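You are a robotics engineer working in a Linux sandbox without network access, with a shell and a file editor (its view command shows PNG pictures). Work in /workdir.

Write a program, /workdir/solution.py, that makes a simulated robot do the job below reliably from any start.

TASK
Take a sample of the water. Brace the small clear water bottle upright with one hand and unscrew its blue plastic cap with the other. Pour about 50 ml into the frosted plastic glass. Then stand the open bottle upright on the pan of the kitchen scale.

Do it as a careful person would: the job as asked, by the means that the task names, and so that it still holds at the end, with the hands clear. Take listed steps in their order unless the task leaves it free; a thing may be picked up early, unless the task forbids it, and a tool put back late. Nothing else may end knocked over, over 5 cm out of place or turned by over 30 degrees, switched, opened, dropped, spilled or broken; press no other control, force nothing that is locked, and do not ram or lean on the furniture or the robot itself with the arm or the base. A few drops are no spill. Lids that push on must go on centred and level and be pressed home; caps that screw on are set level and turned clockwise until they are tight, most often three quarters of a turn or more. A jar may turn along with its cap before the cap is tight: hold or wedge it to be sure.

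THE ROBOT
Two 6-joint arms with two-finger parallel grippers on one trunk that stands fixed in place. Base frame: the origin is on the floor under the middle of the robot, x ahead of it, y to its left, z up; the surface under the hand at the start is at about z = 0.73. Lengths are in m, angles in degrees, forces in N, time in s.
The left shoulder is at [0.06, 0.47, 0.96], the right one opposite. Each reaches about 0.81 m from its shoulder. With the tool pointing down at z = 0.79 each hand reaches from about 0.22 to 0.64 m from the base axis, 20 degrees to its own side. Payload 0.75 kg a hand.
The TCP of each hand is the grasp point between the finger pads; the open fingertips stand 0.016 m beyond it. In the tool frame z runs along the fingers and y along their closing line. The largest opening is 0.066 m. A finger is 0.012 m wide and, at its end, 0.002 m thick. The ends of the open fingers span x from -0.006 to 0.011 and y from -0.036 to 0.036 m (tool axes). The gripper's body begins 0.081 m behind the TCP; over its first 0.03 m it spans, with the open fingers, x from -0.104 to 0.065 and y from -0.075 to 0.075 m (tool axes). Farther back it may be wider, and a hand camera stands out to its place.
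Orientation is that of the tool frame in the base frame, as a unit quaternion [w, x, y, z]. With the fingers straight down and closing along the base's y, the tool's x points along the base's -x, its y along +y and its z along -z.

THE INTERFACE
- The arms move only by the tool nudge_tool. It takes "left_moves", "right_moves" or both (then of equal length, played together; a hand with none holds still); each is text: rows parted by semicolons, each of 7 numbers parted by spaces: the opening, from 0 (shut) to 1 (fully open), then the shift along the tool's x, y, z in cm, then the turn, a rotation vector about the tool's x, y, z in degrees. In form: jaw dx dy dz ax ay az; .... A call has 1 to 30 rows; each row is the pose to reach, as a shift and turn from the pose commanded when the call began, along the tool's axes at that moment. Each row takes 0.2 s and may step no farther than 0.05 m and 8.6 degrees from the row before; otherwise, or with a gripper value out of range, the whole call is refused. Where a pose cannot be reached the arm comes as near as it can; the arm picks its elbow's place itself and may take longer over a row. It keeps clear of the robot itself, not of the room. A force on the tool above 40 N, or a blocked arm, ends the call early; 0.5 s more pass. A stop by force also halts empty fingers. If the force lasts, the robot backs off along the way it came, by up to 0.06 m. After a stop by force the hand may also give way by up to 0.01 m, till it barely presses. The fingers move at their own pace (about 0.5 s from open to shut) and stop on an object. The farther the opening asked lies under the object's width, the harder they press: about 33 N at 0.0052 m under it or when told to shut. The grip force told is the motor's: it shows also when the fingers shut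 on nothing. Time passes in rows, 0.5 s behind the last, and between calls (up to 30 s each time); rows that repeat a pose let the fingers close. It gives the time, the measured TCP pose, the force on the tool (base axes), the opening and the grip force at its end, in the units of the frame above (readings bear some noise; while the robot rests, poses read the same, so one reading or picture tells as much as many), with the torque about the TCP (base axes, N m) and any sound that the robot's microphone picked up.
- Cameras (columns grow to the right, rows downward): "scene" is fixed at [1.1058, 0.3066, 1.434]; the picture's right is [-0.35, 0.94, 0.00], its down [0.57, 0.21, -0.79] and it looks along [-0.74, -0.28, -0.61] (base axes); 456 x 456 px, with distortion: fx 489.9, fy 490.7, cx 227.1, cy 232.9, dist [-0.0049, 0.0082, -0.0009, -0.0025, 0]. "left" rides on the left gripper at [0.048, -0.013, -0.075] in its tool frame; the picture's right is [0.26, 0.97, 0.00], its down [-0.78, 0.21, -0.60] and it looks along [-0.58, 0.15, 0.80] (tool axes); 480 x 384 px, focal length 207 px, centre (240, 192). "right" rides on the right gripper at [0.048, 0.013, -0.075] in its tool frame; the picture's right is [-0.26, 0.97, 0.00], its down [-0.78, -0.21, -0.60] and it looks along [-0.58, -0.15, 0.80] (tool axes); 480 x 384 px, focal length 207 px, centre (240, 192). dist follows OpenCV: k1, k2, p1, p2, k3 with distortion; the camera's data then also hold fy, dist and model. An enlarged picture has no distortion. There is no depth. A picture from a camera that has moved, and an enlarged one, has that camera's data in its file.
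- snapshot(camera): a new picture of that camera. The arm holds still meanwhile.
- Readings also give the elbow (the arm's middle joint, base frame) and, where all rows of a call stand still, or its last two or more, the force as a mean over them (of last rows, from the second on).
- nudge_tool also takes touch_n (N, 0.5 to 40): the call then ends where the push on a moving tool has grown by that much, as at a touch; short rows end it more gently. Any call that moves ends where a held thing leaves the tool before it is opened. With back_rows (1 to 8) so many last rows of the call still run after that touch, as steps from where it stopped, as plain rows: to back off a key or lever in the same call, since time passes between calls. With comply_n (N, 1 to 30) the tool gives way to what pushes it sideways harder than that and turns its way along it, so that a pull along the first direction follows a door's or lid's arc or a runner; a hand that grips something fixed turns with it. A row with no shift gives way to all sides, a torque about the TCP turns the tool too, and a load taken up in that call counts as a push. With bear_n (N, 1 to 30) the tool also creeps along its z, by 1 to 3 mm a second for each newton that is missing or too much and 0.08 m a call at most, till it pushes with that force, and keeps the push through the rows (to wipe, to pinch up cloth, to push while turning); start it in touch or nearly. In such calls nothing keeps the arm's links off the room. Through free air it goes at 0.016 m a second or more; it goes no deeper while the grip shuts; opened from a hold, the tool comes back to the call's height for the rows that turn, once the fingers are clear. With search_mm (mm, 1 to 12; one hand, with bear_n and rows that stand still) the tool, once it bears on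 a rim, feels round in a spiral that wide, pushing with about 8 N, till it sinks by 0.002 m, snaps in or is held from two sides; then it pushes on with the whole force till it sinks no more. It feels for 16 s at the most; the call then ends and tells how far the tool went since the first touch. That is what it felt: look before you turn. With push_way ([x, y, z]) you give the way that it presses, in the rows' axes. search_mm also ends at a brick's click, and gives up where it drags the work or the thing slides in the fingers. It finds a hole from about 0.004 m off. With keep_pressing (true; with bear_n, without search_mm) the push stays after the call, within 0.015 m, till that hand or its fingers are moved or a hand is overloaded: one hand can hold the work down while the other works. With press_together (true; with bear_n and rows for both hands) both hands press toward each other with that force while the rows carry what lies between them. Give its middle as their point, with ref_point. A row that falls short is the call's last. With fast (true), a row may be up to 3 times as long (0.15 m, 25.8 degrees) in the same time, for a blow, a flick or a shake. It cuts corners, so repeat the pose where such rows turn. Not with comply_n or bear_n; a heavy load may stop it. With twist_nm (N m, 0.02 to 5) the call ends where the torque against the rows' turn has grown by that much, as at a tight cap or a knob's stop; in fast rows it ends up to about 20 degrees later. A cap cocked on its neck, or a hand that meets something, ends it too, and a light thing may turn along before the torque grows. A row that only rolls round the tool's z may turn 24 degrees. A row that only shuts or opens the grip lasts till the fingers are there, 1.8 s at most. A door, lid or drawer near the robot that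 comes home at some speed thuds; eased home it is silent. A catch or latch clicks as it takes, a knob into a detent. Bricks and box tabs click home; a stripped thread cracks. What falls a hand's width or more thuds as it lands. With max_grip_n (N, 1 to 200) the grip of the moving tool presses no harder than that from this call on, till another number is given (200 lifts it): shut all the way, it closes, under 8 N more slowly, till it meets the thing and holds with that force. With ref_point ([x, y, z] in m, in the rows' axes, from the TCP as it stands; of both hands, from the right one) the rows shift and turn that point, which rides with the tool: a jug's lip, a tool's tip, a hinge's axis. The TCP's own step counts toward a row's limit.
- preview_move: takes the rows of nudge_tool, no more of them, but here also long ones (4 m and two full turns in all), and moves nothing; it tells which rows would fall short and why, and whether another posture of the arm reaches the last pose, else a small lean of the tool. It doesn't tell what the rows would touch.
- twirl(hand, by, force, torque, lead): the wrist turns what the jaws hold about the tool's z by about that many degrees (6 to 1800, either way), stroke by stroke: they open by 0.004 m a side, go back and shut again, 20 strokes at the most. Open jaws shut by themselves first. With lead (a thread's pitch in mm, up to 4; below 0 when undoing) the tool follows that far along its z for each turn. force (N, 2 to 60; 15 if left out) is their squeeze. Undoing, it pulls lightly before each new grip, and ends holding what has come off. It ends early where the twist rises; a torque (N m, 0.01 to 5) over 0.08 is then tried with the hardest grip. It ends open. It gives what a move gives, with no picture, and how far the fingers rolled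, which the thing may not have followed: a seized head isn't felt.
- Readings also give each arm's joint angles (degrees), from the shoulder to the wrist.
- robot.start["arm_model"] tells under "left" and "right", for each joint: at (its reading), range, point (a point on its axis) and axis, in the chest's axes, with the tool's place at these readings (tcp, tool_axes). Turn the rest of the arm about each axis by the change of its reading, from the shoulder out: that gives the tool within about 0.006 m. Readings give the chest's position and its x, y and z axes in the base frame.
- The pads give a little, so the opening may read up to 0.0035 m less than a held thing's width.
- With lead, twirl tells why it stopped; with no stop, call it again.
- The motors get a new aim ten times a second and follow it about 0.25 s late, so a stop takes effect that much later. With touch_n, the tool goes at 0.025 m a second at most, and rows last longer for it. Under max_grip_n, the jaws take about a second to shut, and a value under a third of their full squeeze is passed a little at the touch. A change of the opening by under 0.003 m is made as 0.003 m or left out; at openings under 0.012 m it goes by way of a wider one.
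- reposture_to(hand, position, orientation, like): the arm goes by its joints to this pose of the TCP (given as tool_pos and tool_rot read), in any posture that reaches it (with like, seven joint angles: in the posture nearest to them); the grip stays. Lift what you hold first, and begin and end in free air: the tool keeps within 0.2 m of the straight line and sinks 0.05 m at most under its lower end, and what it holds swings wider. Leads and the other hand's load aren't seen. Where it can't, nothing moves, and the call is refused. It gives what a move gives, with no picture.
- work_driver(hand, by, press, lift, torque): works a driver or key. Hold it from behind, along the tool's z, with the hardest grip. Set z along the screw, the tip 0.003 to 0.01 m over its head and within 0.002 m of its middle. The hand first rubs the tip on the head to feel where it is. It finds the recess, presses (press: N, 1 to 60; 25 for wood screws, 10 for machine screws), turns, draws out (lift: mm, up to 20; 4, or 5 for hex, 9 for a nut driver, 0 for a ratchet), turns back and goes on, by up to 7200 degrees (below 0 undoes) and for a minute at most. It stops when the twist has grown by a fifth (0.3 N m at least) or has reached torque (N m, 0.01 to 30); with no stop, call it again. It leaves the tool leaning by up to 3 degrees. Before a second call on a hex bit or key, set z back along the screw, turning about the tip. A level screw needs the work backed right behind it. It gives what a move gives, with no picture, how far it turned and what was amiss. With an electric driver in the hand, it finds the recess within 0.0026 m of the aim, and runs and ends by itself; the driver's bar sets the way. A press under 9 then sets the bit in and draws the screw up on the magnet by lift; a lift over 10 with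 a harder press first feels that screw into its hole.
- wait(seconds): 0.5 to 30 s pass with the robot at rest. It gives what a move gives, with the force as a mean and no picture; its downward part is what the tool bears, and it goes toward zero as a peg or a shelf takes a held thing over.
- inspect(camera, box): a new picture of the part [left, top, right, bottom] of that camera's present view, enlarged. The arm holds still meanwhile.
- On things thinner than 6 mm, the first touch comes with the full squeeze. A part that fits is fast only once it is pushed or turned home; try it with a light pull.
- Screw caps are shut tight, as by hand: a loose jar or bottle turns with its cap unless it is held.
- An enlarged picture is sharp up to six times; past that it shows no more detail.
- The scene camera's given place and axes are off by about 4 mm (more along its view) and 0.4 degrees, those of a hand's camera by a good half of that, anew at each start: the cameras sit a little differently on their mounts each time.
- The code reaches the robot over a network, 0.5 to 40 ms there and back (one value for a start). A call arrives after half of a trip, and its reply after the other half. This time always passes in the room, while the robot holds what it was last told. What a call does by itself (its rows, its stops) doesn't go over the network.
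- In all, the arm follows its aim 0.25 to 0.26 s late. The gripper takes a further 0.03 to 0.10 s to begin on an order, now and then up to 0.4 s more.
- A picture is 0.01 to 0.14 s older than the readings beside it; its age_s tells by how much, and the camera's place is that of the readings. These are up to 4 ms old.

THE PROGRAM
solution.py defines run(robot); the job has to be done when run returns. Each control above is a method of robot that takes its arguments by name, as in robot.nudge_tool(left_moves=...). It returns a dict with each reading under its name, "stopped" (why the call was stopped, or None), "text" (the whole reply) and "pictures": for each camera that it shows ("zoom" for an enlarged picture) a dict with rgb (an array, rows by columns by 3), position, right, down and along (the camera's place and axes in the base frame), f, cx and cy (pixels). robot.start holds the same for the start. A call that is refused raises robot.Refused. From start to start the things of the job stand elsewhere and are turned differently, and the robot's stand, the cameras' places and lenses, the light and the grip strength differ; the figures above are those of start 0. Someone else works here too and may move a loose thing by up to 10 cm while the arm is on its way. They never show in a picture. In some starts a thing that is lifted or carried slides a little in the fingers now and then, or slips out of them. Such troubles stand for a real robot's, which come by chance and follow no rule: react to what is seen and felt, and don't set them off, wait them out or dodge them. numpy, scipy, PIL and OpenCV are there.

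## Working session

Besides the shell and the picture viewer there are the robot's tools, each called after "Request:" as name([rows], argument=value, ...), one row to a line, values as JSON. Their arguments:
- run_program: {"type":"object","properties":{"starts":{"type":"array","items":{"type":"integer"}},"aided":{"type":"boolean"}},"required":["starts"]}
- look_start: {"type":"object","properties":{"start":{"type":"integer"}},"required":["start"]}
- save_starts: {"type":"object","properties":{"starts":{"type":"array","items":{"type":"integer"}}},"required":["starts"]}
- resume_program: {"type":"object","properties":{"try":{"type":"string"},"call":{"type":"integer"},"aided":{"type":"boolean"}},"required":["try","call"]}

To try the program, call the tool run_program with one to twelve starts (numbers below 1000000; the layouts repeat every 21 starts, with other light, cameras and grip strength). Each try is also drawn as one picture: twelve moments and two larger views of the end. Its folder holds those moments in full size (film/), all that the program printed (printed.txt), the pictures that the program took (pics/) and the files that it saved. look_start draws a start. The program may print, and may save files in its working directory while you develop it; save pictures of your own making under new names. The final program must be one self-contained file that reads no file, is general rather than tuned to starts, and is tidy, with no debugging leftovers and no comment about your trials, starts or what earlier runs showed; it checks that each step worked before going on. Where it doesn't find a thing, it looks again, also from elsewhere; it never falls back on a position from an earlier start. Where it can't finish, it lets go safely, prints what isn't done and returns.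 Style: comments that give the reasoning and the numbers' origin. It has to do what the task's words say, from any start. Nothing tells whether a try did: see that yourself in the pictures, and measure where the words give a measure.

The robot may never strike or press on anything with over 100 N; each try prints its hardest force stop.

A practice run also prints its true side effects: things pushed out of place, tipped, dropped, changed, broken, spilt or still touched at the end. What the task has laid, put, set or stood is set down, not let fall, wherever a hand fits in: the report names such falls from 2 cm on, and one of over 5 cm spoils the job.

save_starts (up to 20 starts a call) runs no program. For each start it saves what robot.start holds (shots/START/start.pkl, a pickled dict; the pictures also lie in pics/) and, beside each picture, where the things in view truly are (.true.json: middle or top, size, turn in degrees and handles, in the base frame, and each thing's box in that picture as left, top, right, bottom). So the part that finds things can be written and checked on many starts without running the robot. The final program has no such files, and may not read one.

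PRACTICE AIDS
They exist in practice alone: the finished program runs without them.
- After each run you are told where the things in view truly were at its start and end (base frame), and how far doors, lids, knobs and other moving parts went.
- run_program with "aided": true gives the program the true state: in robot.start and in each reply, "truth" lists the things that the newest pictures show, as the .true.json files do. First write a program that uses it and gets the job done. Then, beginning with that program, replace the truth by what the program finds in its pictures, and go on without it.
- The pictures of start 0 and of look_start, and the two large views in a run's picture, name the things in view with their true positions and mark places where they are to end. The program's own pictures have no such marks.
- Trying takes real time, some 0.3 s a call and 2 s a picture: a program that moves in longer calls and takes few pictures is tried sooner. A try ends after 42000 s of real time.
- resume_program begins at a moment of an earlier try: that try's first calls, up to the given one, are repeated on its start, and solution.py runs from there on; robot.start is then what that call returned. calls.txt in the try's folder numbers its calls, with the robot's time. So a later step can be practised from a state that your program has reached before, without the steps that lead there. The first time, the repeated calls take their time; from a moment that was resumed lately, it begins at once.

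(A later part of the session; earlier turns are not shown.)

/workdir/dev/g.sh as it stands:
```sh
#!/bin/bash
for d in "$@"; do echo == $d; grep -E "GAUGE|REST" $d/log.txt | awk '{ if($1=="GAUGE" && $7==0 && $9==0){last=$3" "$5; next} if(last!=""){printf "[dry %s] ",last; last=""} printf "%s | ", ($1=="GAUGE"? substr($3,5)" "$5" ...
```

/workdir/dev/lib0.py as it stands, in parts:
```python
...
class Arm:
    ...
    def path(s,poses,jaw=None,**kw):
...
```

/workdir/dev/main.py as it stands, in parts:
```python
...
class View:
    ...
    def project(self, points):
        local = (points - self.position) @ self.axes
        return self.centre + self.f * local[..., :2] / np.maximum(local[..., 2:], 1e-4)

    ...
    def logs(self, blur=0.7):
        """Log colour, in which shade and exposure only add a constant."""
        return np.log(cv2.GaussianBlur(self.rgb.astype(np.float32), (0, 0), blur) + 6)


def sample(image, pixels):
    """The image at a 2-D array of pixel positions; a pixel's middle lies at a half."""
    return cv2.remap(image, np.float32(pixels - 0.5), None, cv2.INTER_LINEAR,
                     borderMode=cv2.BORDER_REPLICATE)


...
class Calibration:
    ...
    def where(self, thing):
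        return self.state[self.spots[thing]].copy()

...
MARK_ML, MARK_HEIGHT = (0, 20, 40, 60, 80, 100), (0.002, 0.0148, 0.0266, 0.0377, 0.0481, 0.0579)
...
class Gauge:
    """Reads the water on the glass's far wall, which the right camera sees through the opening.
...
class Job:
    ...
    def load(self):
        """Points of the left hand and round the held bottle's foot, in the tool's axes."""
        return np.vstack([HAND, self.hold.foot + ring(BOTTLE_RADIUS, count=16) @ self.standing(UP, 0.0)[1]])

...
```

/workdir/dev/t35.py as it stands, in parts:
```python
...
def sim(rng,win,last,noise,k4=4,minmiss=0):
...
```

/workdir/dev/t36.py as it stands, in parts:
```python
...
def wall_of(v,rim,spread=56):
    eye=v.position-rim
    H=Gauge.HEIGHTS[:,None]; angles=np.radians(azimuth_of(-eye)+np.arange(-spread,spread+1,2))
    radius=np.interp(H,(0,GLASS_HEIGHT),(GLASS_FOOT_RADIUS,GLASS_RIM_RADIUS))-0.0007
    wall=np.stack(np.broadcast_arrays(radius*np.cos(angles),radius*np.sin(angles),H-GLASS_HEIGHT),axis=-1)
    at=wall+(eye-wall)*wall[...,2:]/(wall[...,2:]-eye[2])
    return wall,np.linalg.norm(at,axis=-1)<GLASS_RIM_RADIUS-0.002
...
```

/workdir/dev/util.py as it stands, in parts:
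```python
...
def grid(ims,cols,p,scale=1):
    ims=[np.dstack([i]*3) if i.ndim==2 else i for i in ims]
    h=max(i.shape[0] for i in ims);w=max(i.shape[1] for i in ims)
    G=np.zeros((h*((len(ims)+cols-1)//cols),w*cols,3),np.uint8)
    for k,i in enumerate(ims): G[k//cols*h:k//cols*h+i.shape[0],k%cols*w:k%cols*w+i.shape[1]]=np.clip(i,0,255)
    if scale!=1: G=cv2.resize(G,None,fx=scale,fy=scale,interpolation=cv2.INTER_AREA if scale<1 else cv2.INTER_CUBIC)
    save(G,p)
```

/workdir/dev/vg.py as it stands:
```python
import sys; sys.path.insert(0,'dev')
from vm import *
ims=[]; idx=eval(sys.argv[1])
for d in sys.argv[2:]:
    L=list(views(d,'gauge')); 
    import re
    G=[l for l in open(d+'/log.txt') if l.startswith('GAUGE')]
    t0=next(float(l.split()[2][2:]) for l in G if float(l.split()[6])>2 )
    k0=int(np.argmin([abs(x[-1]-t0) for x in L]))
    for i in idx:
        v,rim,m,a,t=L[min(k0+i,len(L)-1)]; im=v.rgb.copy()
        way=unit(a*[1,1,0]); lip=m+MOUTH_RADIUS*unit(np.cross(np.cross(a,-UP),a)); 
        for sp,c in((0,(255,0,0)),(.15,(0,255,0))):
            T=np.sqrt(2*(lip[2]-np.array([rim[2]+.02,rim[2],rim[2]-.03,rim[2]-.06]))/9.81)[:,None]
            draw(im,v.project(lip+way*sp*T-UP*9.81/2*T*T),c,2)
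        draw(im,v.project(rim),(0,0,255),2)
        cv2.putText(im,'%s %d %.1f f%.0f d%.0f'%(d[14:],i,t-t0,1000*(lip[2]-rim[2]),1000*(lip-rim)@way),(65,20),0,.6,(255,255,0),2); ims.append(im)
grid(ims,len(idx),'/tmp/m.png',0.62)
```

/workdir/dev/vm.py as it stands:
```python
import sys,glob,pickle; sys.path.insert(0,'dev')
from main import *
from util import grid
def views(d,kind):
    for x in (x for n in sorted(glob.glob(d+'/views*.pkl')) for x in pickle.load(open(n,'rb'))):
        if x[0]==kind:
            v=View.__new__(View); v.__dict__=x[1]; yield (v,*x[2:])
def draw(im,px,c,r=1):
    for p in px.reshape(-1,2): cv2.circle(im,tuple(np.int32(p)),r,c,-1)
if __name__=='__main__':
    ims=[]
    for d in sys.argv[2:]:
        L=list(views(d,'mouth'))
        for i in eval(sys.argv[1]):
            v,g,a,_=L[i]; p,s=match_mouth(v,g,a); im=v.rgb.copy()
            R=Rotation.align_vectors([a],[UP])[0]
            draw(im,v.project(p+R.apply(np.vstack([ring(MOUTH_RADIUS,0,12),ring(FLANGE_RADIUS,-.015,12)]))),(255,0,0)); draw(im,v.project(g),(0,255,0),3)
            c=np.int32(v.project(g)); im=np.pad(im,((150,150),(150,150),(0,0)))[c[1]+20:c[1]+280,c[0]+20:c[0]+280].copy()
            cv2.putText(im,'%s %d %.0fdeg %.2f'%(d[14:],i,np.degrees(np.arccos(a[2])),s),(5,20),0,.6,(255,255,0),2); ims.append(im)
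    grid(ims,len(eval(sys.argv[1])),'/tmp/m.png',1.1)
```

View /tmp/m1.png

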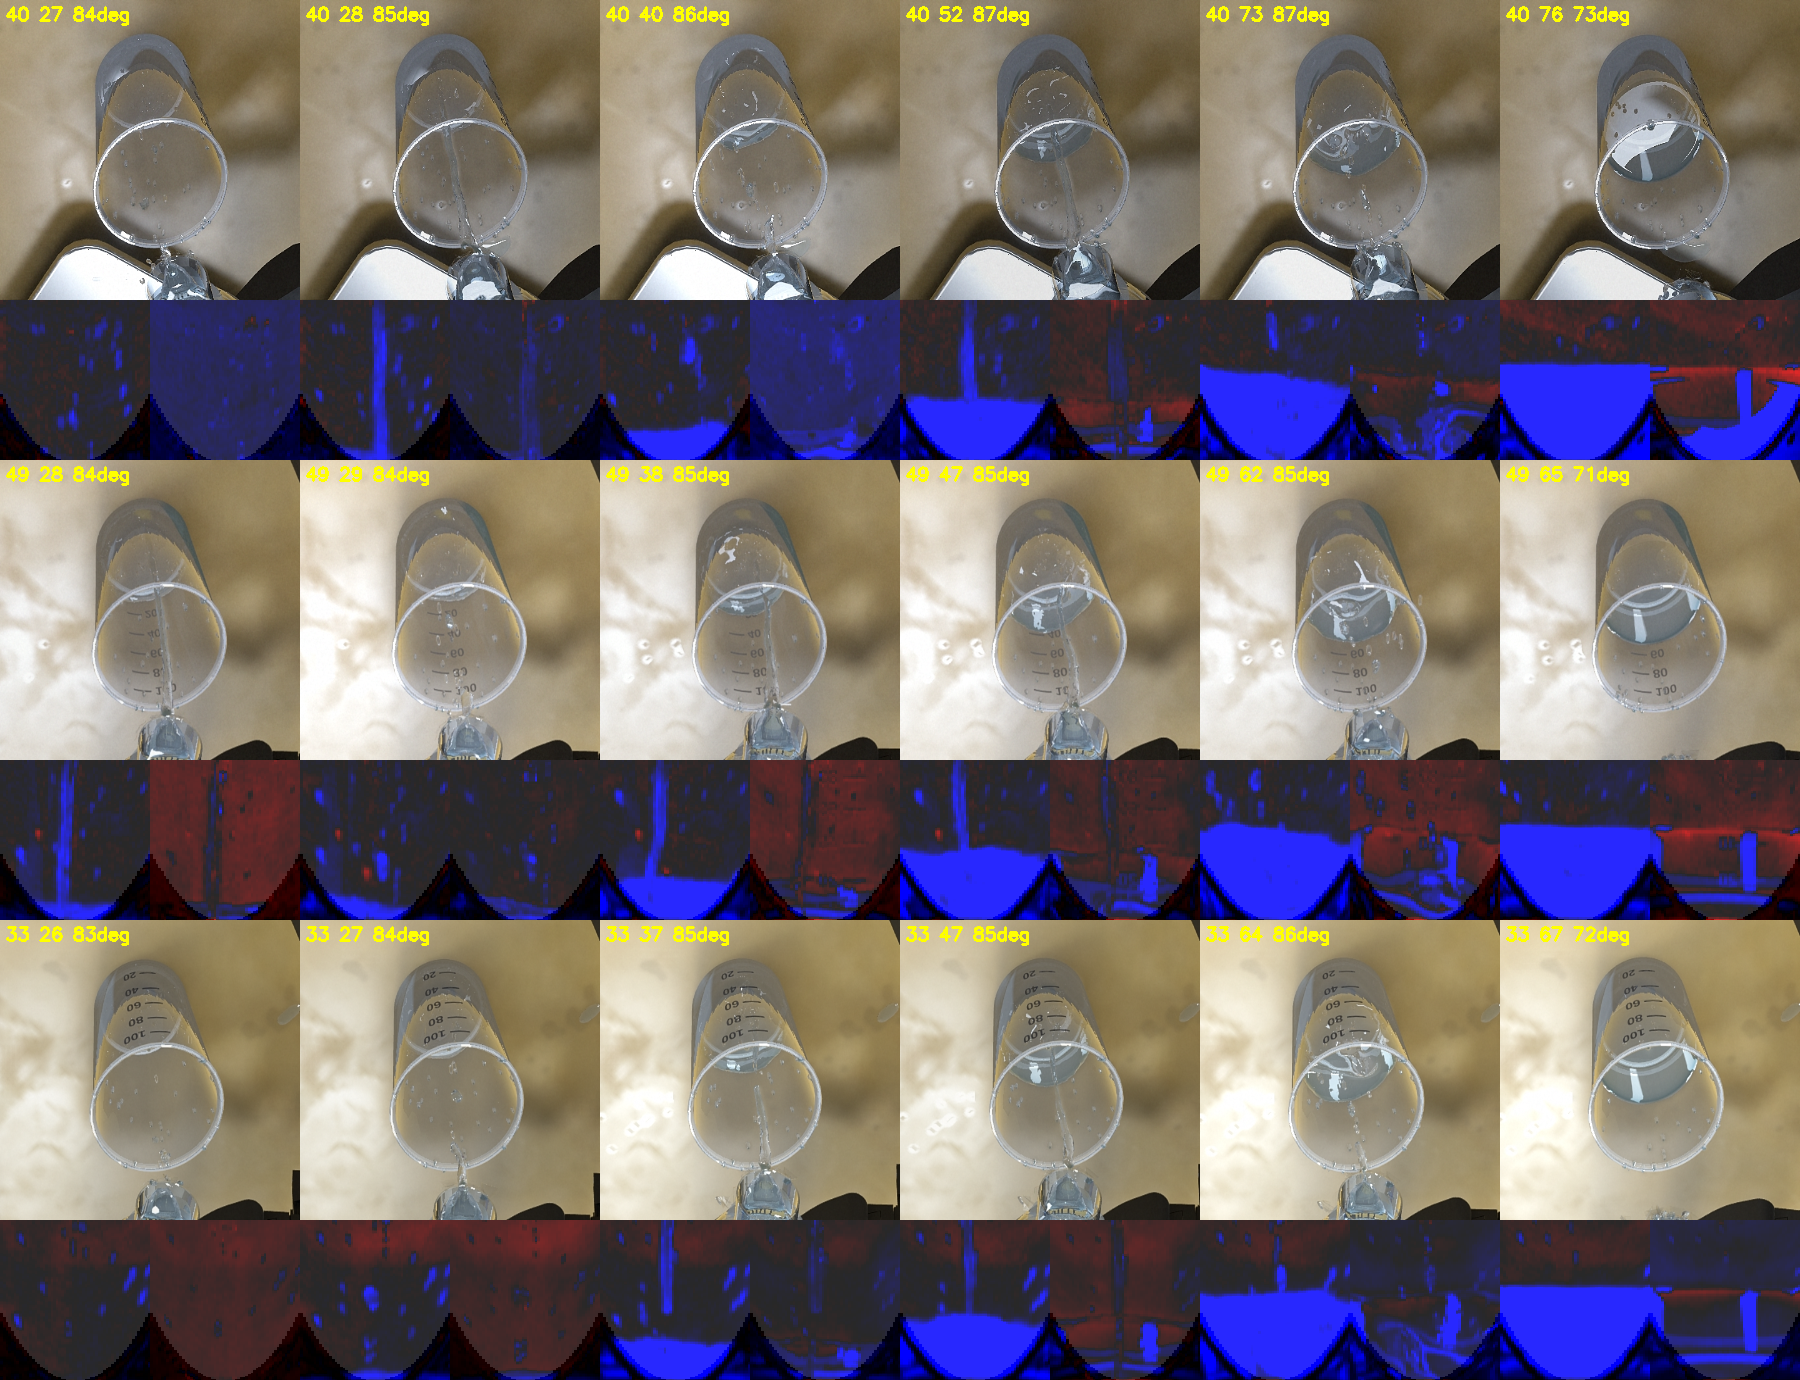

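View /tmp/m.png

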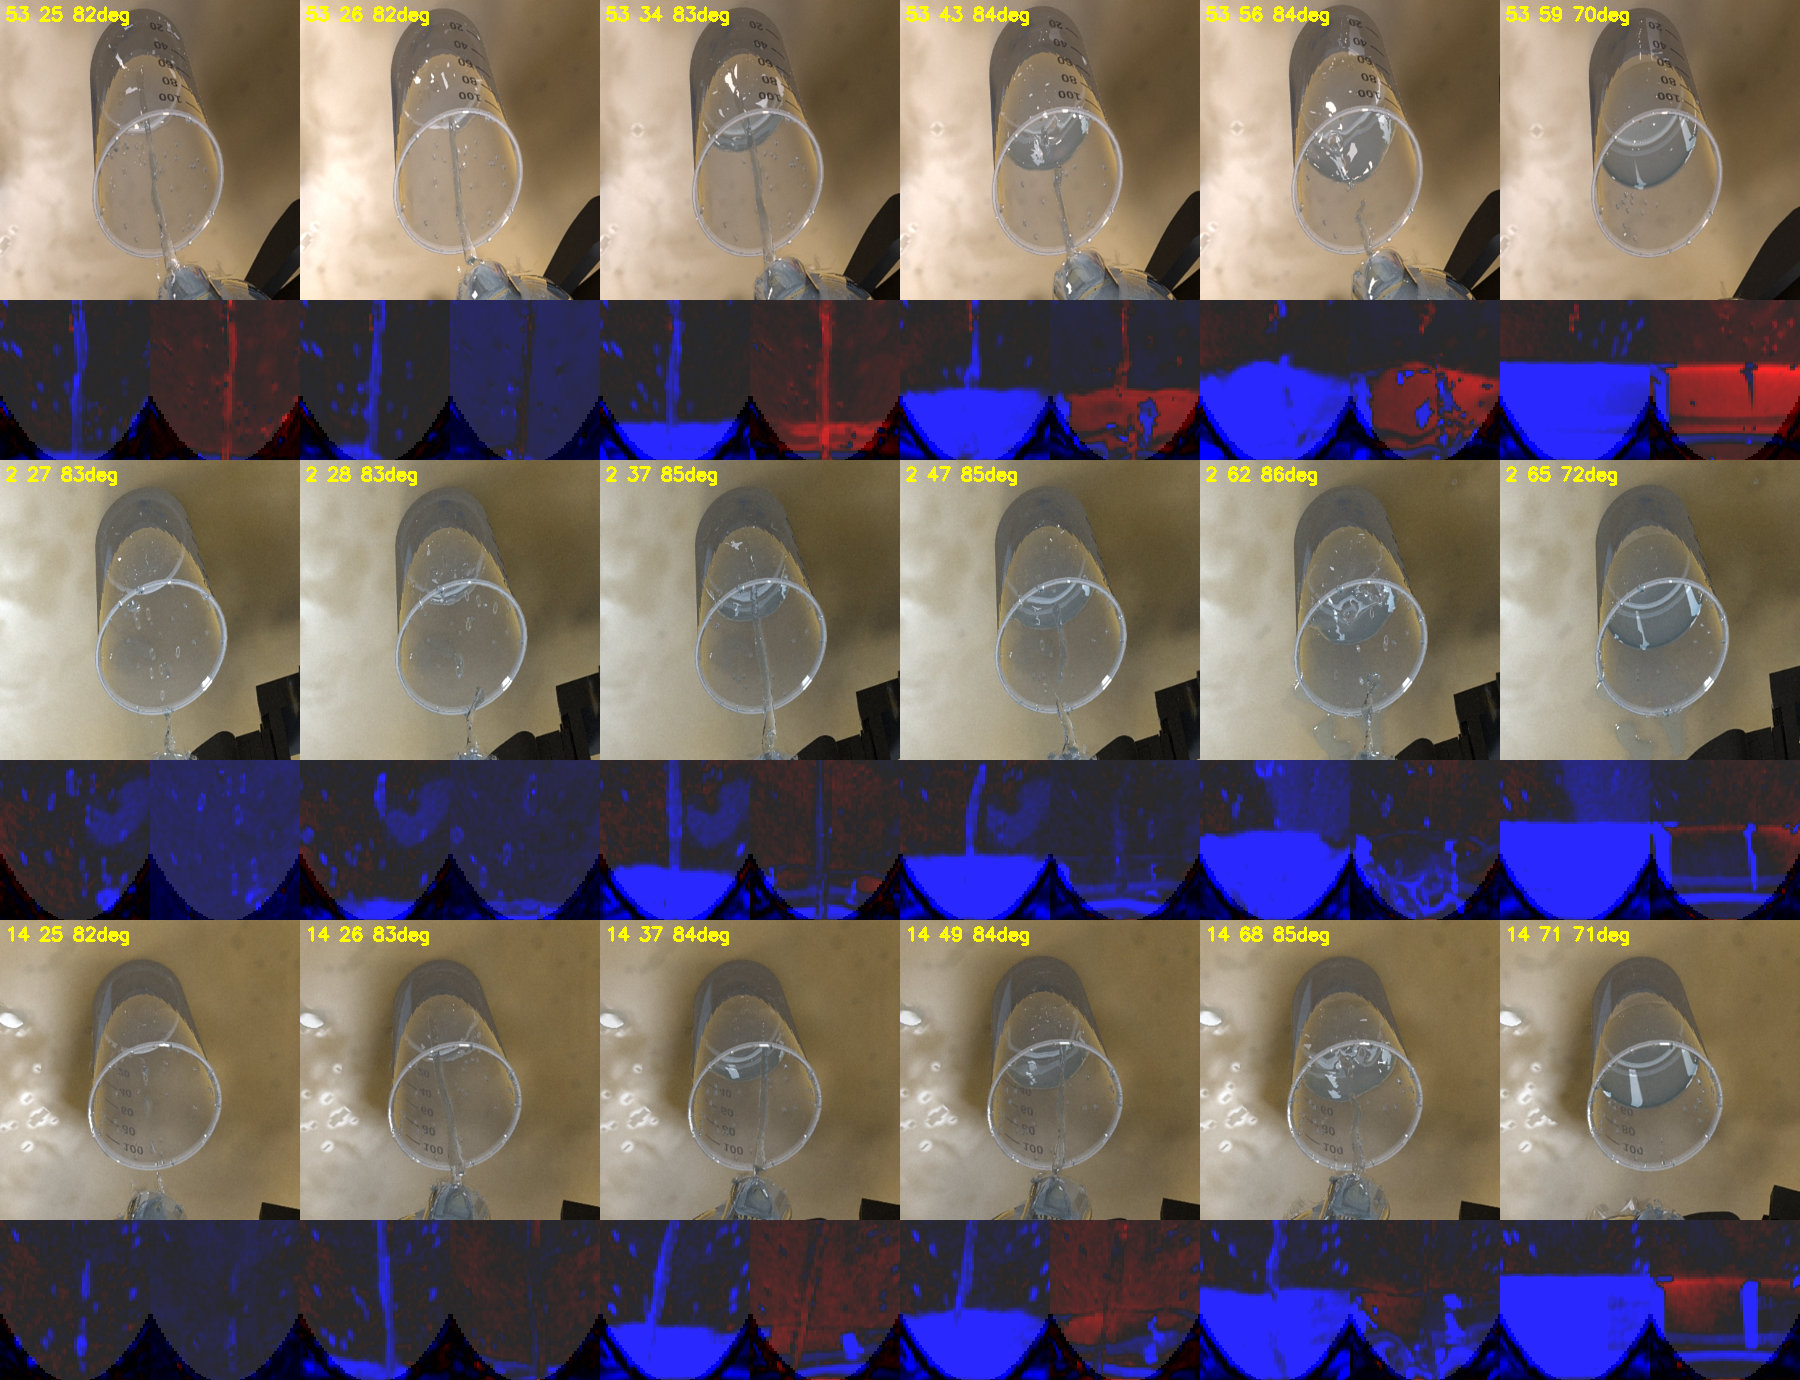

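```bash
cd /workdir; cat > dev/t38.py <<'E'
import sys,warnings; sys.path.insert(0,'dev'); warnings.simplefilter('ignore')
from t36 import *
import matplotlib; matplotlib.use('Agg'); import matplotlib.pyplot as plt
ds=sys.argv[1:]
fig,ax=plt.subplots(2,len(ds),figsize=(3.2*len(ds),8),squeeze=False)
for k,d in enumerate(ds):
    L=list(views(d,'gauge'))
    wall,op=wall_of(L[0][0],L[0][1]); rows=op.sum(1)>=12
    U=[sample(v.logs(1.0),v.project(rim+wall)) for v,rim,*_ in L]; U=[u[...,2]-u[...,0] for u in U]
    np.savez(d+'/walls.npz',U=U,op=op,t=[x[-1] for x in L],tilt=[np.degrees(np.arccos(x[3][2])) for x in L])
    for name,base in (('first',U[0]),('none',0*U[0])):
        S=[];V=[]
        for u in U:
            change=np.where(op,u-base,np.nan)[rows]
            steps=[np.nanmedian(np.mean(change[max(0,r-6):r],0)-np.mean(change[r:r+6],0)) for r in range(2,len(change)-2)]
            top=2+np.argmax(steps); S.append(max(steps)); V.append(np.interp(Gauge.HEIGHTS[rows][top-1],MARK_HEIGHT,MARK_ML))
        ax[0,k].plot(S,'.-',label=name); ax[1,k].plot(V,'.-')
    ax[0,k].set_title(d[5:]); ax[0,k].set_ylim(0,.5); ax[0,k].grid(); ax[1,k].grid(); ax[0,k].legend()
plt.tight_layout(); plt.savefig('/tmp/m.png',dpi=75)
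E
python -c "import matplotlib" 2>&1 | tail -1; python dev/t38.py runs/032_start{40,49} runs/033_start{40,49,33,53,2,14}; cp /tmp/m.png /tmp/m1.png; python dev/vg.py '[-4,-3,-2,-1,0,3]' runs/033_start2 runs/033_start14; grep -E "plan_pour|MOUTH" runs/033_start2/log.txt | tail -12
```

```text
ModuleNotFoundError: No module named 'matplotlib'
MOUTH # 197 None score 0.50 cpu 0.06 trim [ 5.2  1.  -0.1] mouth in tool [-74.3   1.9 -31.1] lag [ 0.  -0.3  0. ]
MOUTH # 201 None score 0.62 cpu 0.06 trim [ 5.5  0.8 -0.1] mouth in tool [-74.5   1.8 -30.6] lag [-0.5  0.7 -3.1]
MOUTH # 205 None score 0.52 cpu 0.06 trim [4.  0.6 4. ] mouth in tool [-74.7   1.6 -30.7] lag [ 0.  -0.  -0.8]
MOUTH # 209 None score 0.37 cpu 0.06 trim [ 4.2  0.4 -6.7] mouth in tool [-74.6   1.4 -30.3] lag [0.5 0.  0.7]
MOUTH # 213 None score 0.43 cpu 0.06 trim [4.  0.5 0.7] mouth in tool [-74.8   1.4 -31.3] lag [ 0.2 -0.3  1.4]
MOUTH # 217 None score 0.51 cpu 0.08 trim [4.5 0.5 0.8] mouth in tool [-74.2   1.5 -29.8] lag [-0.5  1.4 -1.7]
MOUTH # 221 None score 0.50 cpu 0.07 trim [ 3.4  0.4 -1.4] mouth in tool [-74.8   1.3 -30.1] lag [-1.  -0.7 -0.4]
MOUTH # 225 None score 0.42 cpu 0.08 trim [3.9 0.4 0.1] mouth in tool [-74.3   1.4 -29.9] lag [-0.6 -0.4  2.5]
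MOUTH # 229 None score 0.41 cpu 0.09 trim [5.7 0.6 1.8] mouth in tool [-73.4   1.5 -31.9] lag [1.6 0.1 1.7]
MOUTH # 233 None score 0.39 cpu 0.09 trim [3.1 0.3 1.5] mouth in tool [-75.4   1.3 -32.2] lag [-0.1  0.5 -1.3]
MOUTH # 237 None score 0.32 cpu 0.07 trim [ 4.9  0.4 -1.9] mouth in tool [-76.6   1.4 -30.7] lag [-0.9 -1.6 -0.5]
MOUTH # 243 None score 0.28 cpu 0.09 trim [ 4.7  0.4 -0.2] mouth in tool [-75.6   1.4 -32. ] lag [-0.4 -1.   0.4]Traceback (most recent call last):
  File "/workdir/dev/t38.py", line 3, in <module>
    import matplotlib; matplotlib.use('Agg'); import matplotlib.pyplot as plt
    ^^^^^^^^^^^^^^^^^
ModuleNotFoundError: No module named 'matplotlib'
```

```bash
cd /workdir; cat > dev/t38.py <<'E'
import sys,warnings; sys.path.insert(0,'dev'); warnings.simplefilter('ignore')
from t36 import *
ds=sys.argv[1:]
for k,d in enumerate(ds):
    L=list(views(d,'gauge'))
    wall,op=wall_of(L[0][0],L[0][1]); rows=op.sum(1)>=12
    U=[sample(v.logs(1.0),v.project(rim+wall)) for v,rim,*_ in L]; U=[u[...,2]-u[...,0] for u in U]
    np.savez(d+'/walls.npz',U=U,op=op,t=[x[-1] for x in L],tilt=[np.degrees(np.arccos(x[3][2])) for x in L])
    print(d)
    for name,base in (('first',U[0]),('none ',0*U[0])):
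        S=[];V=[]
        for u in U:
            change=np.where(op,u-base,np.nan)[rows]
            steps=[np.nanmedian(np.mean(change[max(0,r-6):r],0)-np.mean(change[r:r+6],0)) for r in range(2,len(change)-2)]
            top=2+np.argmax(steps); S.append(max(steps)); V.append(np.interp(Gauge.HEIGHTS[rows][top-1],MARK_HEIGHT,MARK_ML))
        if '032' in d: print(name,'max step',np.max(S).round(3))
        else: print(name,'dry max %.2f'%max(S[:20]),' '.join('%.0f:%.0f'%(v,100*s) for v,s in list(zip(V,S))[22::2]))
E
python dev/t38.py runs/032_start{40,49} runs/033_start{40,49,33,53,2,14}
```

```text
runs/032_start40
first max step 0.098
none  max step 0.109
runs/032_start49
first max step 0.043
none  max step 0.06
runs/033_start40
first dry max 0.04 2:4 2:4 2:4 2:10 7:15 5:14 6:14 5:19 9:14 14:22 15:24 21:16 30:13 27:20 31:21 31:20 32:21 35:20 37:21 36:20 39:20 41:17 43:21 43:20 44:20 47:19 51:29 51:29
none  dry max 0.05 2:4 2:4 2:4 2:11 8:16 5:15 7:15 5:19 9:16 14:23 15:25 22:17 31:12 27:20 31:21 31:19 32:21 35:20 37:21 37:20 38:20 39:17 43:20 43:20 44:19 47:19 51:28 51:28
runs/033_start49
first dry max 0.06 2:5 2:5 4:6 9:15 10:15 9:16 12:18 16:21 20:20 25:18 27:21 29:19 34:17 36:19 38:20 40:19 42:16 41:14 43:20 39:13 49:16 50:28
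none  dry max 0.09 2:7 2:7 4:8 8:15 9:15 9:16 12:18 17:21 20:20 25:18 27:21 29:19 34:17 36:18 38:19 40:19 42:15 41:14 43:20 40:12 49:16 50:28
runs/033_start33
first dry max 0.02 2:2 2:2 2:2 9:16 6:14 6:14 7:13 19:22 22:18 26:16 28:21 28:19 29:18 30:21 30:19 37:21 38:20 38:17 39:19 42:21 44:17 45:21 50:28
none  dry max 0.03 2:3 2:3 2:3 9:16 6:14 6:14 7:13 19:22 22:18 24:16 28:21 28:19 28:17 30:21 30:20 37:20 38:20 38:17 39:19 42:21 44:17 45:21 50:28
runs/033_start53
first dry max 0.01 61:0 1:1 5:5 5:11 9:13 16:15 18:20 19:18 22:16 24:17 34:19 32:14 37:14 38:17 43:14 36:7 38:14 46:10 52:28
none  dry max 0.08 1:6 1:7 5:7 4:15 9:14 16:15 18:20 20:18 22:17 24:17 34:19 32:14 37:14 38:18 43:14 44:7 38:14 46:10 52:28
runs/033_start2
first dry max 0.01 8:1 7:1 2:5 9:16 8:6 11:12 17:14 15:12 19:21 23:19 26:18 30:18 35:18 35:18 35:15 35:16 35:18 35:16 43:11 44:15 45:17 52:25
none  dry max 0.07 2:6 2:6 2:10 9:16 7:6 11:12 17:15 16:13 19:21 22:18 26:18 30:18 35:18 35:17 35:15 35:15 35:18 35:16 43:11 44:14 45:17 52:25
runs/033_start14
first dry max 0.04 2:2 2:3 9:16 9:14 16:16 12:19 15:4 21:17 23:18 27:19 30:19 32:16 35:17 35:15 37:19 40:18 38:19 44:21 42:19 40:20 43:14 40:15 48:21 46:19 55:28
none  dry max 0.09 2:7 2:9 9:16 9:14 16:16 12:19 23:4 21:18 23:18 27:19 31:19 32:16 35:17 35:15 37:19 40:16 39:18 44:20 41:19 40:20 43:15 40:15 48:21 46:19 55:28
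```

View /tmp/m.png

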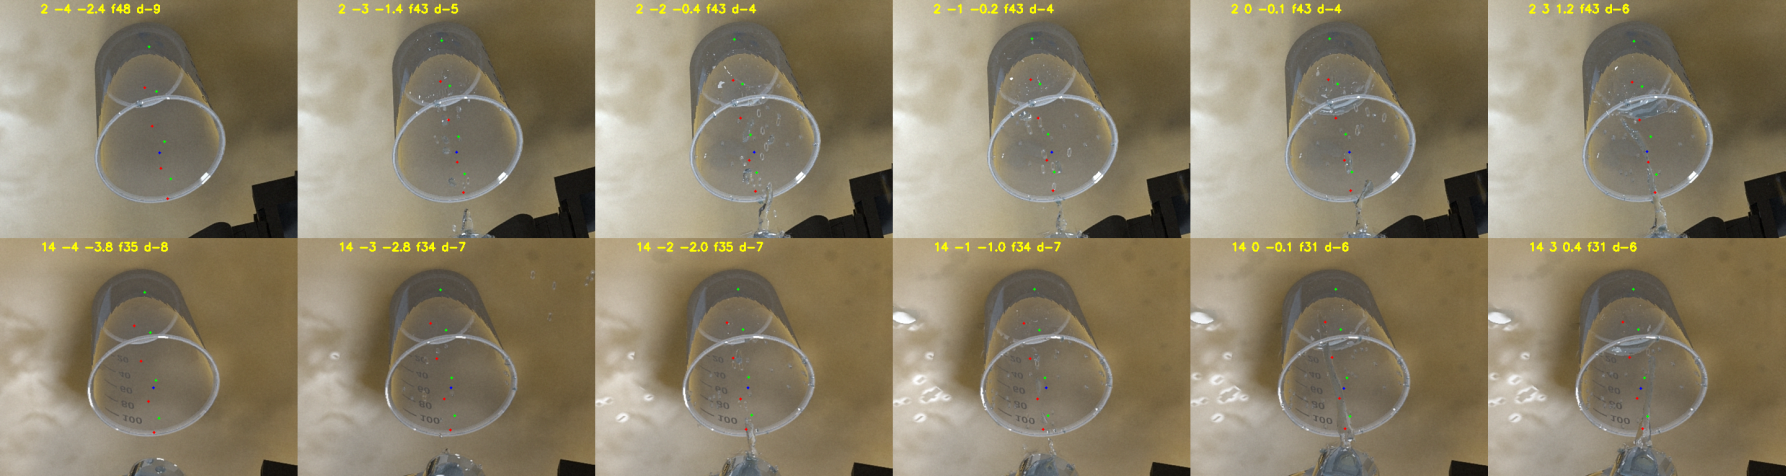

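```bash
cd /workdir; cat > dev/t39.py <<'E'
import sys,warnings; sys.path.insert(0,'dev'); warnings.simplefilter('ignore')
from main import *
from scipy.ndimage import median_filter
K=int(sys.argv[1]); W=int(sys.argv[2])
def line(change,op):
    broad=median_filter(change,(1,W),mode='nearest')
    k=np.float32([1]*K+[-1]*K)[:,None]/K
    steps=cv2.filter2D(broad,-1,k,borderType=cv2.BORDER_REPLICATE)*op
    s=steps.max(0); r=steps.argmax(0)
    return s,r,broad
for d in sys.argv[3:]:
    z=np.load(d+'/walls.npz'); U,op=z['U'],z['op']; out=[];SS=[]
    for u in U:
        s,r,broad=line(u-U[0],op); wet=s>0.1
        S=np.sort(s)[-12]; top=int(np.median(r[wet])) if wet.sum()>=12 else 0
        V=np.interp(Gauge.HEIGHTS[top]-0.00025,MARK_HEIGHT,MARK_ML)
        above=(((u-U[0])-broad>0.07)&op).sum(1)[top+8:]
        out.append('%.0f:%.0f%s'%(V,100*S,'r' if np.percentile(above,30)>=3 else '')); SS.append(S)
    if '032' in d: print(d,'max',np.max(SS).round(3),'running',sum('r' in o for o in out))
    else: print(d,'dry max %.2f'%max(SS[:20]),' '.join(out[22:]))
E
for k in 2 3; do python dev/t39.py $k 15 runs/032_start{40,49} runs/033_start{40,49,33,53,2,14}; echo; done
```

```text
runs/032_start40 max 0.076 running 0
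runs/032_start49 max 0.074 running 0
runs/033_start40 dry max 0.07 0:6 0:5 0:6 0:5 0:5 0:6 0:7r 0:8 0:8 0:8 0:7r 0:7 0:7 14:10r 0:9 0:9r 0:9r 14:12 14:12 17:12 16:13 16:11 22:10r 23:10r 33:13r 22:10r 28:11r 27:12r 32:12r 31:13r 31:11r 33:11 33:13 37:13r 35:12r 39:13r 38:12r 39:13 38:12 39:14r 39:13 40:14 40:13r 42:12 44:14 44:13 44:12 44:12 46:12 50:13r 48:13 46:13 51:18 51:18 51:18
runs/033_start49 dry max 0.08 0:7 0:7 0:6 0:7 0:8r 0:6 0:8r 0:9 0:8 0:7 0:10r 14:11 0:10 0:9r 17:11r 0:10 21:11r 23:11r 26:11r 25:10r 27:11r 30:13r 29:12 32:13r 35:12r 36:12r 38:12r 36:10r 39:12 36:13 39:12 0:10 42:14 40:10 43:11 41:13 44:14 47:14 44:11 45:13 49:14r 49:17 49:17 49:17
runs/033_start33 dry max 0.06 0:5 0:5 0:5 0:4 0:5 0:8 0:9r 0:7r 0:8r 0:10r 0:8r 0:9r 0:9r 19:12r 19:11r 20:11r 22:10r 19:11r 25:11r 23:11r 28:13r 28:12r 30:11r 28:11r 30:10r 33:11r 30:11r 32:10r 31:11r 33:11r 38:12r 38:12r 39:12r 41:13r 40:12r 39:11r 40:12r 42:12r 42:12r 44:11r 44:12 45:12r 46:12 49:17 49:16 49:17
runs/033_start53 dry max 0.01 0:1 0:1 0:4 0:7r 0:7r 0:6r 0:5r 0:9 0:6 0:8 18:11r 14:11r 18:11r 0:10 0:10 0:10 0:8r 22:10r 24:10r 30:11r 34:11r 37:11 0:8 37:11 0:10 42:10 39:10 41:11 44:11 44:10 0:9 49:11 0:9 0:10 52:11 51:15 51:16 51:16
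runs/033_start2 dry max 0.02 0:2 0:1 0:1 0:2 0:5r 0:5 0:9 14:11 0:8r 25:10 0:7 0:6 18:13 17:12 18:11r 0:10 19:11r 0:10 22:10r 32:11r 27:10r 29:11r 0:10 32:10r 33:10r 0:10 35:11 0:10 31:11 41:10r 38:12 38:10 35:11 39:11 34:10 38:12 46:12 39:10 0:10 53:11 46:11 52:14 52:14 52:14
runs/033_start14 dry max 0.05 0:2 0:2 0:3 0:3 0:9r 0:8r 0:8 0:10r 17:11r 0:9r 0:10 0:8 0:8r 0:10r 0:10r 28:12r 22:10r 0:10r 28:11r 33:11r 31:11r 32:11r 0:10r 33:11r 37:11r 35:11r 36:11r 0:10 38:11r 39:12 40:12r 38:11 39:11r 44:12r 45:13 43:13 42:12r 0:10 40:13 42:11 45:11 45:12 41:10 47:12r 48:12r 51:13r 48:11r 56:17 56:17 56:17

runs/032_start40 max 0.089 running 0
runs/032_start49 max 0.09 running 0
runs/033_start40 dry max 0.08 0:7 0:6 0:6 0:6 0:6 0:7 0:9r 0:9 9:11 2:10 7:10r 4:10 0:9 13:14r 6:12 14:13r 9:11r 14:17 14:16 17:16 16:18 15:16 22:14r 23:13r 31:17r 22:14r 28:15r 27:16r 32:16r 31:18r 31:15r 33:15 33:18 37:17r 35:16r 39:17r 37:16r 39:17 38:16 39:18r 39:18 40:18 40:17r 42:15 43:18 44:18 42:17 44:15 46:16 48:17r 47:17 46:17 51:24 51:23 51:23
runs/033_start49 dry max 0.10 0:8 0:8 0:7 0:8 0:9r 0:7 8:11r 10:12 11:11 0:9 11:13r 13:14 14:13 13:12r 17:15r 22:13 21:15r 23:16r 25:15r 25:15r 27:16r 29:17r 29:16 32:18r 34:15r 35:15r 37:16r 35:14r 37:17 36:17 39:16 37:14 41:18 39:14 42:15 41:17 43:18 47:19 43:15 44:17 47:19 49:22 49:22 49:23
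runs/033_start33 dry max 0.07 0:6 0:5 0:7 0:5 0:6 4:11 8:12r 0:10r 8:11r 13:12r 8:10r 6:12r 16:11r 19:16r 19:16r 20:16r 23:15r 20:15r 25:15r 23:15r 28:17r 28:16r 28:15r 28:15r 29:14r 33:15r 30:15r 32:14r 31:16r 33:15r 38:16r 38:16r 39:16r 40:18r 39:16r 39:15r 40:16r 42:16r 42:17r 43:16r 44:16 45:16r 46:17 49:22 49:22 49:22
runs/033_start53 dry max 0.01 0:1 0:1 0:4 0:9r 0:9r 0:7r 0:6r 12:12r 0:9 0:10 17:14r 14:15r 18:15r 19:14r 20:13r 20:13 22:12r 22:14r 24:14r 30:14r 34:15r 37:15 33:11 37:15 37:13r 39:14 39:13 39:14 43:15 43:14 38:13 48:14 39:12 47:13r 50:14 52:21 51:21 52:21
runs/033_start2 dry max 0.02 0:2 0:1 0:1 0:2 0:6r 0:7 10:12 14:15 0:9r 18:14 0:10 0:9 19:16 17:17 18:15r 27:14r 19:15r 26:14r 22:14r 33:14r 27:14r 30:14r 29:14 33:14r 35:14r 33:14r 35:15 31:13 33:15 38:14r 37:16 38:14 35:14 39:14 35:14 39:15 42:16 41:14 44:13 52:16 46:15 52:19 52:19 52:19
runs/033_start14 dry max 0.05 0:3 0:3 0:3 0:3 10:12r 11:11 11:11 12:13r 15:16r 11:11r 14:13 18:10 15:11r 22:13r 22:14r 28:16r 23:14r 29:13r 28:14r 32:15r 31:15r 31:15r 33:13r 33:15r 36:15r 35:15r 35:15r 36:13r 38:15r 39:16 40:15r 37:14 39:16r 44:17r 45:17 44:18 42:15r 41:13 40:17 42:16 44:14 45:16 42:14 46:15r 48:16r 51:18r 48:14r 56:22 56:22 56:22
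```

```bash
cd /workdir; cat > dev/t39.py <<'E'
import sys,warnings; sys.path.insert(0,'dev'); warnings.simplefilter('ignore')
from main import *
from scipy.ndimage import median_filter, correlate1d
K=int(sys.argv[1]); TH=float(sys.argv[2]); RES=[]
for d in sys.argv[3:]:
    z=np.load(d+'/walls.npz'); U,op,T=z['U'],z['op'],z['t']; out=[];SS=[];VV=[]; dry=collections.deque([U[0]],4); rows=op.sum(1)>=12
    for u in U:
        change=u-dry[0]
        prof=(change*op).sum(1)[rows]/op.sum(1)[rows]
        steps=correlate1d(prof,np.repeat([1/K,-1/K],K),mode='nearest')
        S=steps.max(); top=np.argmax(steps) if S>TH else 0
        V=np.interp(Gauge.HEIGHTS[rows][top]-0.00025,MARK_HEIGHT,MARK_ML)*(top>0)
        above=((change-median_filter(change,(1,21),mode='nearest')>0.07)&op)[rows].sum(1)[top+8:]
        run=np.percentile(above,30)>=3
        if V<3 and not run and not any(v>5 for v in VV[-3:]): dry.append(u)
        out.append('%.0f:%.0f%s'%(V,100*S,'r' if run else '')); SS.append(S); VV.append(V)
    if '032' in d: print(d,'max',np.sort(SS)[-8:].round(2),'running',sum('r' in o for o in out))
    else:
        VV=np.array(VV); w=(VV>15)&(np.arange(len(VV))<len(VV)-3); r=VV[w]-np.polyval(np.polyfit(T[w]-T[0],VV[w],4),T[w]-T[0]); RES.append(r.std())
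        print(d,'dry max %.2f'%max(SS[:20]),' '.join(out[22:]))
print('noise',np.round(RES,1))
E
for k in 8 ; do python dev/t39.py $k 0.1 runs/032_start{40,49} runs/033_start{40,49,33,53,2,14}; echo; done; for k in 6 10 12; do python dev/t39.py $k 0.1 runs/032_start{40,49} runs/033_start{40,49,33,53,2,14} | grep -E "032|noise"; done
```

```text
runs/032_start40 max [0.04 0.04 0.04 0.05 0.05 0.06 0.07 0.07] running 0
runs/032_start49 max [0.03 0.03 0.03 0.03 0.03 0.03 0.03 0.04] running 0
runs/033_start40 dry max 0.04 0:0 0:0 0:0 0:0 0:1 0:1 5:11r 0:6r 8:16r 0:8r 7:13r 4:15 7:15 13:20r 7:18r 13:19r 11:17r 14:16 15:23 17:22r 16:20 14:22 21:19r 23:20r 32:13r 22:21r 28:20r 27:20r 32:22r 31:21r 31:20r 33:19r 33:23 36:21r 35:20r 39:22r 37:21r 39:20r 38:21r 39:21r 39:21 39:21 40:17r 41:18 43:20 43:21 42:21 44:19 45:20 48:16r 47:18 46:17 51:31 51:30 51:30
runs/033_start49 dry max 0.05 0:1 0:1 0:0 0:2 0:5r 0:4 8:15r 9:13 9:12 0:7 10:15r 14:20 14:19 13:16r 18:20r 22:18r 20:20r 23:20r 26:18r 25:18r 27:19r 29:19r 29:20r 31:21r 34:19r 36:21r 36:20r 36:19r 38:22 36:21 39:20 37:20 42:14 39:14 40:16 40:23 43:19 47:16 40:14 44:19 48:18r 50:29 50:29 50:29
runs/033_start33 dry max 0.02 0:1 0:1 0:1 0:1 0:1 4:17 9:15r 4:13r 7:13r 11:16r 7:14r 7:17r 7:10r 19:21r 18:22r 19:22r 22:20r 20:20r 24:18r 23:20r 28:22r 28:21r 28:19r 28:20r 29:19r 32:19r 30:22r 31:20r 30:19r 33:17r 37:20r 38:21r 39:20r 40:20r 39:19r 39:21r 39:21r 41:18r 42:22r 43:20r 44:19 44:21r 46:21 50:30 49:30 50:30
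runs/033_start53 dry max 0.02 0:0 0:1 0:1 4:11r 0:6r 7:11r 6:11r 11:17r 10:14 7:13 16:14r 14:21r 18:21r 18:18r 19:19r 19:16 22:16r 22:19r 24:18r 30:18r 34:19r 36:18 33:15 36:13 37:15r 39:14 39:18 39:18 44:14 0:9 0:8 0:9 39:12 47:12r 47:12 52:28 52:28 52:28
runs/033_start2 dry max 0.02 0:1 0:1 0:1 0:2 0:4r 0:3 9:16 14:13 0:7r 16:10r 11:14 7:15r 18:16 17:24 17:16r 26:19r 19:23r 26:19r 22:19r 31:17r 27:19r 29:20r 29:19r 32:15r 33:17r 33:19r 35:18 32:13 34:13 37:12r 36:16 39:16 34:15 39:16 35:16 39:15 43:12 41:17 44:16 53:13 46:16 52:27 52:27 52:27
runs/033_start14 dry max 0.02 0:1 0:2 0:2 0:3 9:13r 10:14r 8:15 12:17r 15:17r 11:15r 13:19 8:10r 0:7r 21:15r 22:18r 27:19r 22:18r 29:18r 28:20r 31:18r 30:18r 31:19r 33:16r 33:19r 35:18r 35:20r 35:16r 35:17r 37:19r 39:17 39:18r 37:17 39:21r 43:21r 45:21 43:23 41:20r 42:16 40:19 42:22r 43:15 45:20 41:14 46:19r 48:18r 51:22r 47:19r 56:29 56:29 56:29
noise [1.7 1.7 1.2 1.7 2.4 1.7]

runs/032_start40 max [0.04 0.04 0.04 0.04 0.05 0.05 0.07 0.07] running 0
runs/032_start49 max [0.02 0.02 0.02 0.03 0.03 0.03 0.03 0.03] running 0
noise [1.8 1.8 1.2 1.1 2.4 1.7]
runs/032_start40 max [0.04 0.05 0.05 0.05 0.05 0.06 0.07 0.08] running 0
runs/032_start49 max [0.03 0.03 0.03 0.04 0.04 0.04 0.04 0.04] running 0
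noise [1.7 1.5 1.2 2.  2.4 1.6]
runs/032_start40 max [0.05 0.05 0.05 0.05 0.06 0.06 0.07 0.08] running 0
runs/032_start49 max [0.04 0.04 0.04 0.04 0.04 0.04 0.05 0.05] running 0
noise [1.6 1.5 1.1 2.  2.5 1.7]
```

```bash
cd /workdir; cat dev/t35.py; dev/g.sh runs/033_start14 | cut -c1-2500
```

```text
import numpy as np, itertools
def sim(rng,win,last,noise,k4=4,minmiss=0):
    A=rng.uniform(9,15); K=rng.uniform(.6,1.5); on=rng.uniform(80,81); s=dict(t=0,V=0,cmd=78.,th=78.,hist=[],cm=[(0,78.)])
    def adv(dt):
        for _ in range(int(round(dt/.02))):
            s['t']+=.02; c=[x for tt,x in s['cm'] if tt<=s['t']-.3 or tt==0][-1]; s['th']+=np.clip(c-s['th'],-.7,.7)
            e=max(0,s['th']-on-s['V']/A); s['Q']=K*10*(e/3)**2; s['V']+=s['Q']*.02; s['hist'].append(s['V'])
    R=[]; flow=0; stepped=0; n=0
    while s['t']<80:
        if flow<1: adv(.3)
        adv(.14); Vs=s['hist'][max(0,len(s['hist'])-10)]
        z=max(0,Vs-1.5+rng.normal()*noise*(s['Q']>.5)+(rng.normal()*8 if rng.random()<.05 and s['Q']>.5 else 0)) if Vs>4 else 0
        now=s['t']; R.append((now-.1,z)); running=s['Q']>1 and rng.random()<.6
        rec=[r for r in R if r[0]>now-win]
        f=np.median([(b[1]-a[1])/(b[0]-a[0]) for a,b in itertools.combinations(rec,2) if b[0]>a[0]+.4] or [0])
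        vol=np.median([v+f*(now-t) for t,v in rec[-last:]]); flow=max(f,running*(7 if len(rec)<4 else 1))
        miss=50-vol
        if miss<2+flow*.5: break
        if (flow<1 and vol<3) or (miss>k4*flow and now>stepped+minmiss):
            s['cmd']+=1; s['cm'].append((now,s['cmd']+rng.normal()*.25)); adv(.7); stepped=s['t']
    q=s['Q']; s['cm'].append((s['t'],s['cmd']-14)); adv(1.5); return s['V'],q
for noise in(1.2,3):
  for win,last,k4,mm in((1.6,3,4,1),(2.4,3,4,1),(2.4,5,4,1),(2.4,5,4,1.5),(2.0,5,4,1),(2.0,5,4,1.5),(2.4,7,4,1.5),(2.4,5,3,1.5)):
    rng=np.random.default_rng(0); r=np.array([sim(rng,win,last,noise,k4,mm) for _ in range(150)])
    print(noise,win,last,k4,mm,np.percentile(r[:,0],[0,5,50,95,100]).round(1),np.percentile(r[:,1],[50,95]).round(1))
== runs/033_start14
[dry t=209.40 81.7] 0.33 82.9 V8.6 r1 f8.8 q7.0 | 0.49 82.9 V9.4 r1 f9.6 q4.5 | 0.64 82.9 V10.2 r0 f10.4 q4.6 | 0.80 82.9 V12.5 r1 f12.6 q8.7 | 0.95 82.9 V14.1 r1 f14.4 q9.0 | 1.11 82.9 V10.2 r1 f15.3 q8.6 | 1.26 82.9 V13.3 r1 f15.0 q7.1 | 1.95 84.1 V7.8 r1 f14.0 q1.2 | 2.11 84.1 V0.0 r1 f8.7 q1.0 | 2.27 84.1 V20.3 r1 f11.6 q1.2 | 2.43 84.1 V22.9 r1 f19.2 q4.9 | 2.58 84.1 V27.1 r1 f22.6 q6.0 | 2.74 84.1 V22.9 r1 f23.6 q6.1 | 2.90 84.1 V28.8 r1 f26.6 q7.1 | 3.06 84.1 V27.1 r1 f28.1 q7.7 | 3.22 84.1 V30.5 r1 f31.0 q8.8 | 3.37 84.1 V30.5 r1 f30.9 q9.6 | 3.52 84.1 V31.4 r1 f32.4 q9.5 | 3.67 84.1 V32.2 r1 f34.2 q10.7 | 3.82 84.1 V33.1 r1 f34.7 q9.4 | 3.97 84.1 V34.7 r1 f35.5 q8.9 | 4.12 84.1 V34.7 r1 f36.5 q8.5 | 4.28 84.1 V33.9 r1 f37.3 q8.1 | 4.43 84.1 V34.7 r1 f37.3 q7.0 | 4.59 84.1 V37.3 r1 f37.7 q5.6 | 4.75 84.1 V38.1 r1 f38.4 q5.6 | 4.92 84.1 V39.8 r1 f39.3 q5.5 | 5.07 84.1 V36.4 r0 f40.0 q5.2 | 5.22 84.1 V38.1 r1 f40.5 q4.7 | 5.38 84.1 V42.5 r1 f41.8 q5.4 | 5.53 84.1 V44.3 r1 f43.5 q5.5 |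 5.69 84.1 V42.5 r1 f42.8 q5.5 | 5.84 84.1 V40.7 r1 f43.6 q5.1 | 5.99 84.1 V40.7 r0 f44.1 q4.5 | 6.14 84.1 V39.8 r1 f42.1 q4.0 | 6.30 84.1 V41.6 r1 f42.0 q3.5 | 6.45 84.1 V43.4 r1 f42.6 q3.5 | 6.62 84.1 V43.4 r1 f42.9 q3.2 | 6.78 84.1 V39.8 r1 f42.8 q2.1 | 6.85 85.3 V44.3 r1 f44.1 q2.3 | 7.00 85.3 V47.9 r1 f44.9 q2.9 | 7.15 85.3 V51.5 r1 f45.6 q3.6 | 7.30 85.3 V46.1 r1 f46.3 q3.8 | REST 55.1 [55.1 55.1 55.1] after [46.3  3.8] lag 2.31 tilt 85.3 | 
```

```bash
cd /workdir; sed -e "s/def sim(rng,win,last,noise,k4=4,minmiss=0)/def sim(rng,win,last,noise,k4,minmiss,half)/" -e "s/s\['cmd'\]+=1;/s['cmd']+=1 if miss>half else .5;/" -e "s/rng.normal()\*.25/rng.normal()*.2/" dev/t35.py | head -n -4 > dev/t40.py; cat >> dev/t40.py <<'E'
for noise in(1.2,2.5):
  for k4,mm,half in((3,1.2,0),(3,1.2,12),(3,1.2,18),(3,1.2,25),(4,1.2,18),(4,1.6,18),(3,1.6,18)):
    rng=np.random.default_rng(0); r=np.array([sim(rng,2.4,5,noise,k4,mm,half) for _ in range(200)])
    print(noise,k4,mm,half,np.percentile(r[:,0],[0,5,50,95,100]).round(1),np.percentile(r[:,1],[50,95]).round(1))
E
python dev/t40.py
```

```text
1.2 3 1.2 0 [42.9 46.6 48.6 52.  53.5] [3.3 6.4]
1.2 3 1.2 12 [45.4 46.7 48.3 50.5 52.3] [3.1 6.4]
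1.2 3 1.2 18 [45.6 46.3 48.2 50.9 54.1] [2.7 5.7]
1.2 3 1.2 25 [45.3 46.7 48.9 51.2 52.7] [2.5 4.3]
1.2 4 1.2 18 [40.3 46.1 48.6 50.8 53.4] [2.3 4.5]
1.2 4 1.6 18 [44.7 46.8 48.6 50.7 52.7] [2.2 3.9]
1.2 3 1.6 18 [44.8 46.5 48.4 51.  52.7] [2.4 4.4]
2.5 3 1.2 0 [42.4 44.9 48.2 52.7 56.4] [4.1 6.8]
2.5 3 1.2 12 [43.6 44.9 48.  51.8 53.6] [3.8 6. ]
2.5 3 1.2 18 [42.8 44.6 47.8 51.3 54.8] [3.2 5.3]
2.5 3 1.2 25 [40.5 43.6 47.6 51.4 54.6] [2.9 4.8]
2.5 4 1.2 18 [40.1 44.5 47.9 51.4 54.2] [2.8 5.1]
2.5 4 1.6 18 [42.6 44.6 47.8 50.9 54.1] [2.8 4.7]
2.5 3 1.6 18 [41.4 44.6 47.7 51.2 52.6] [2.9 4.9]
```

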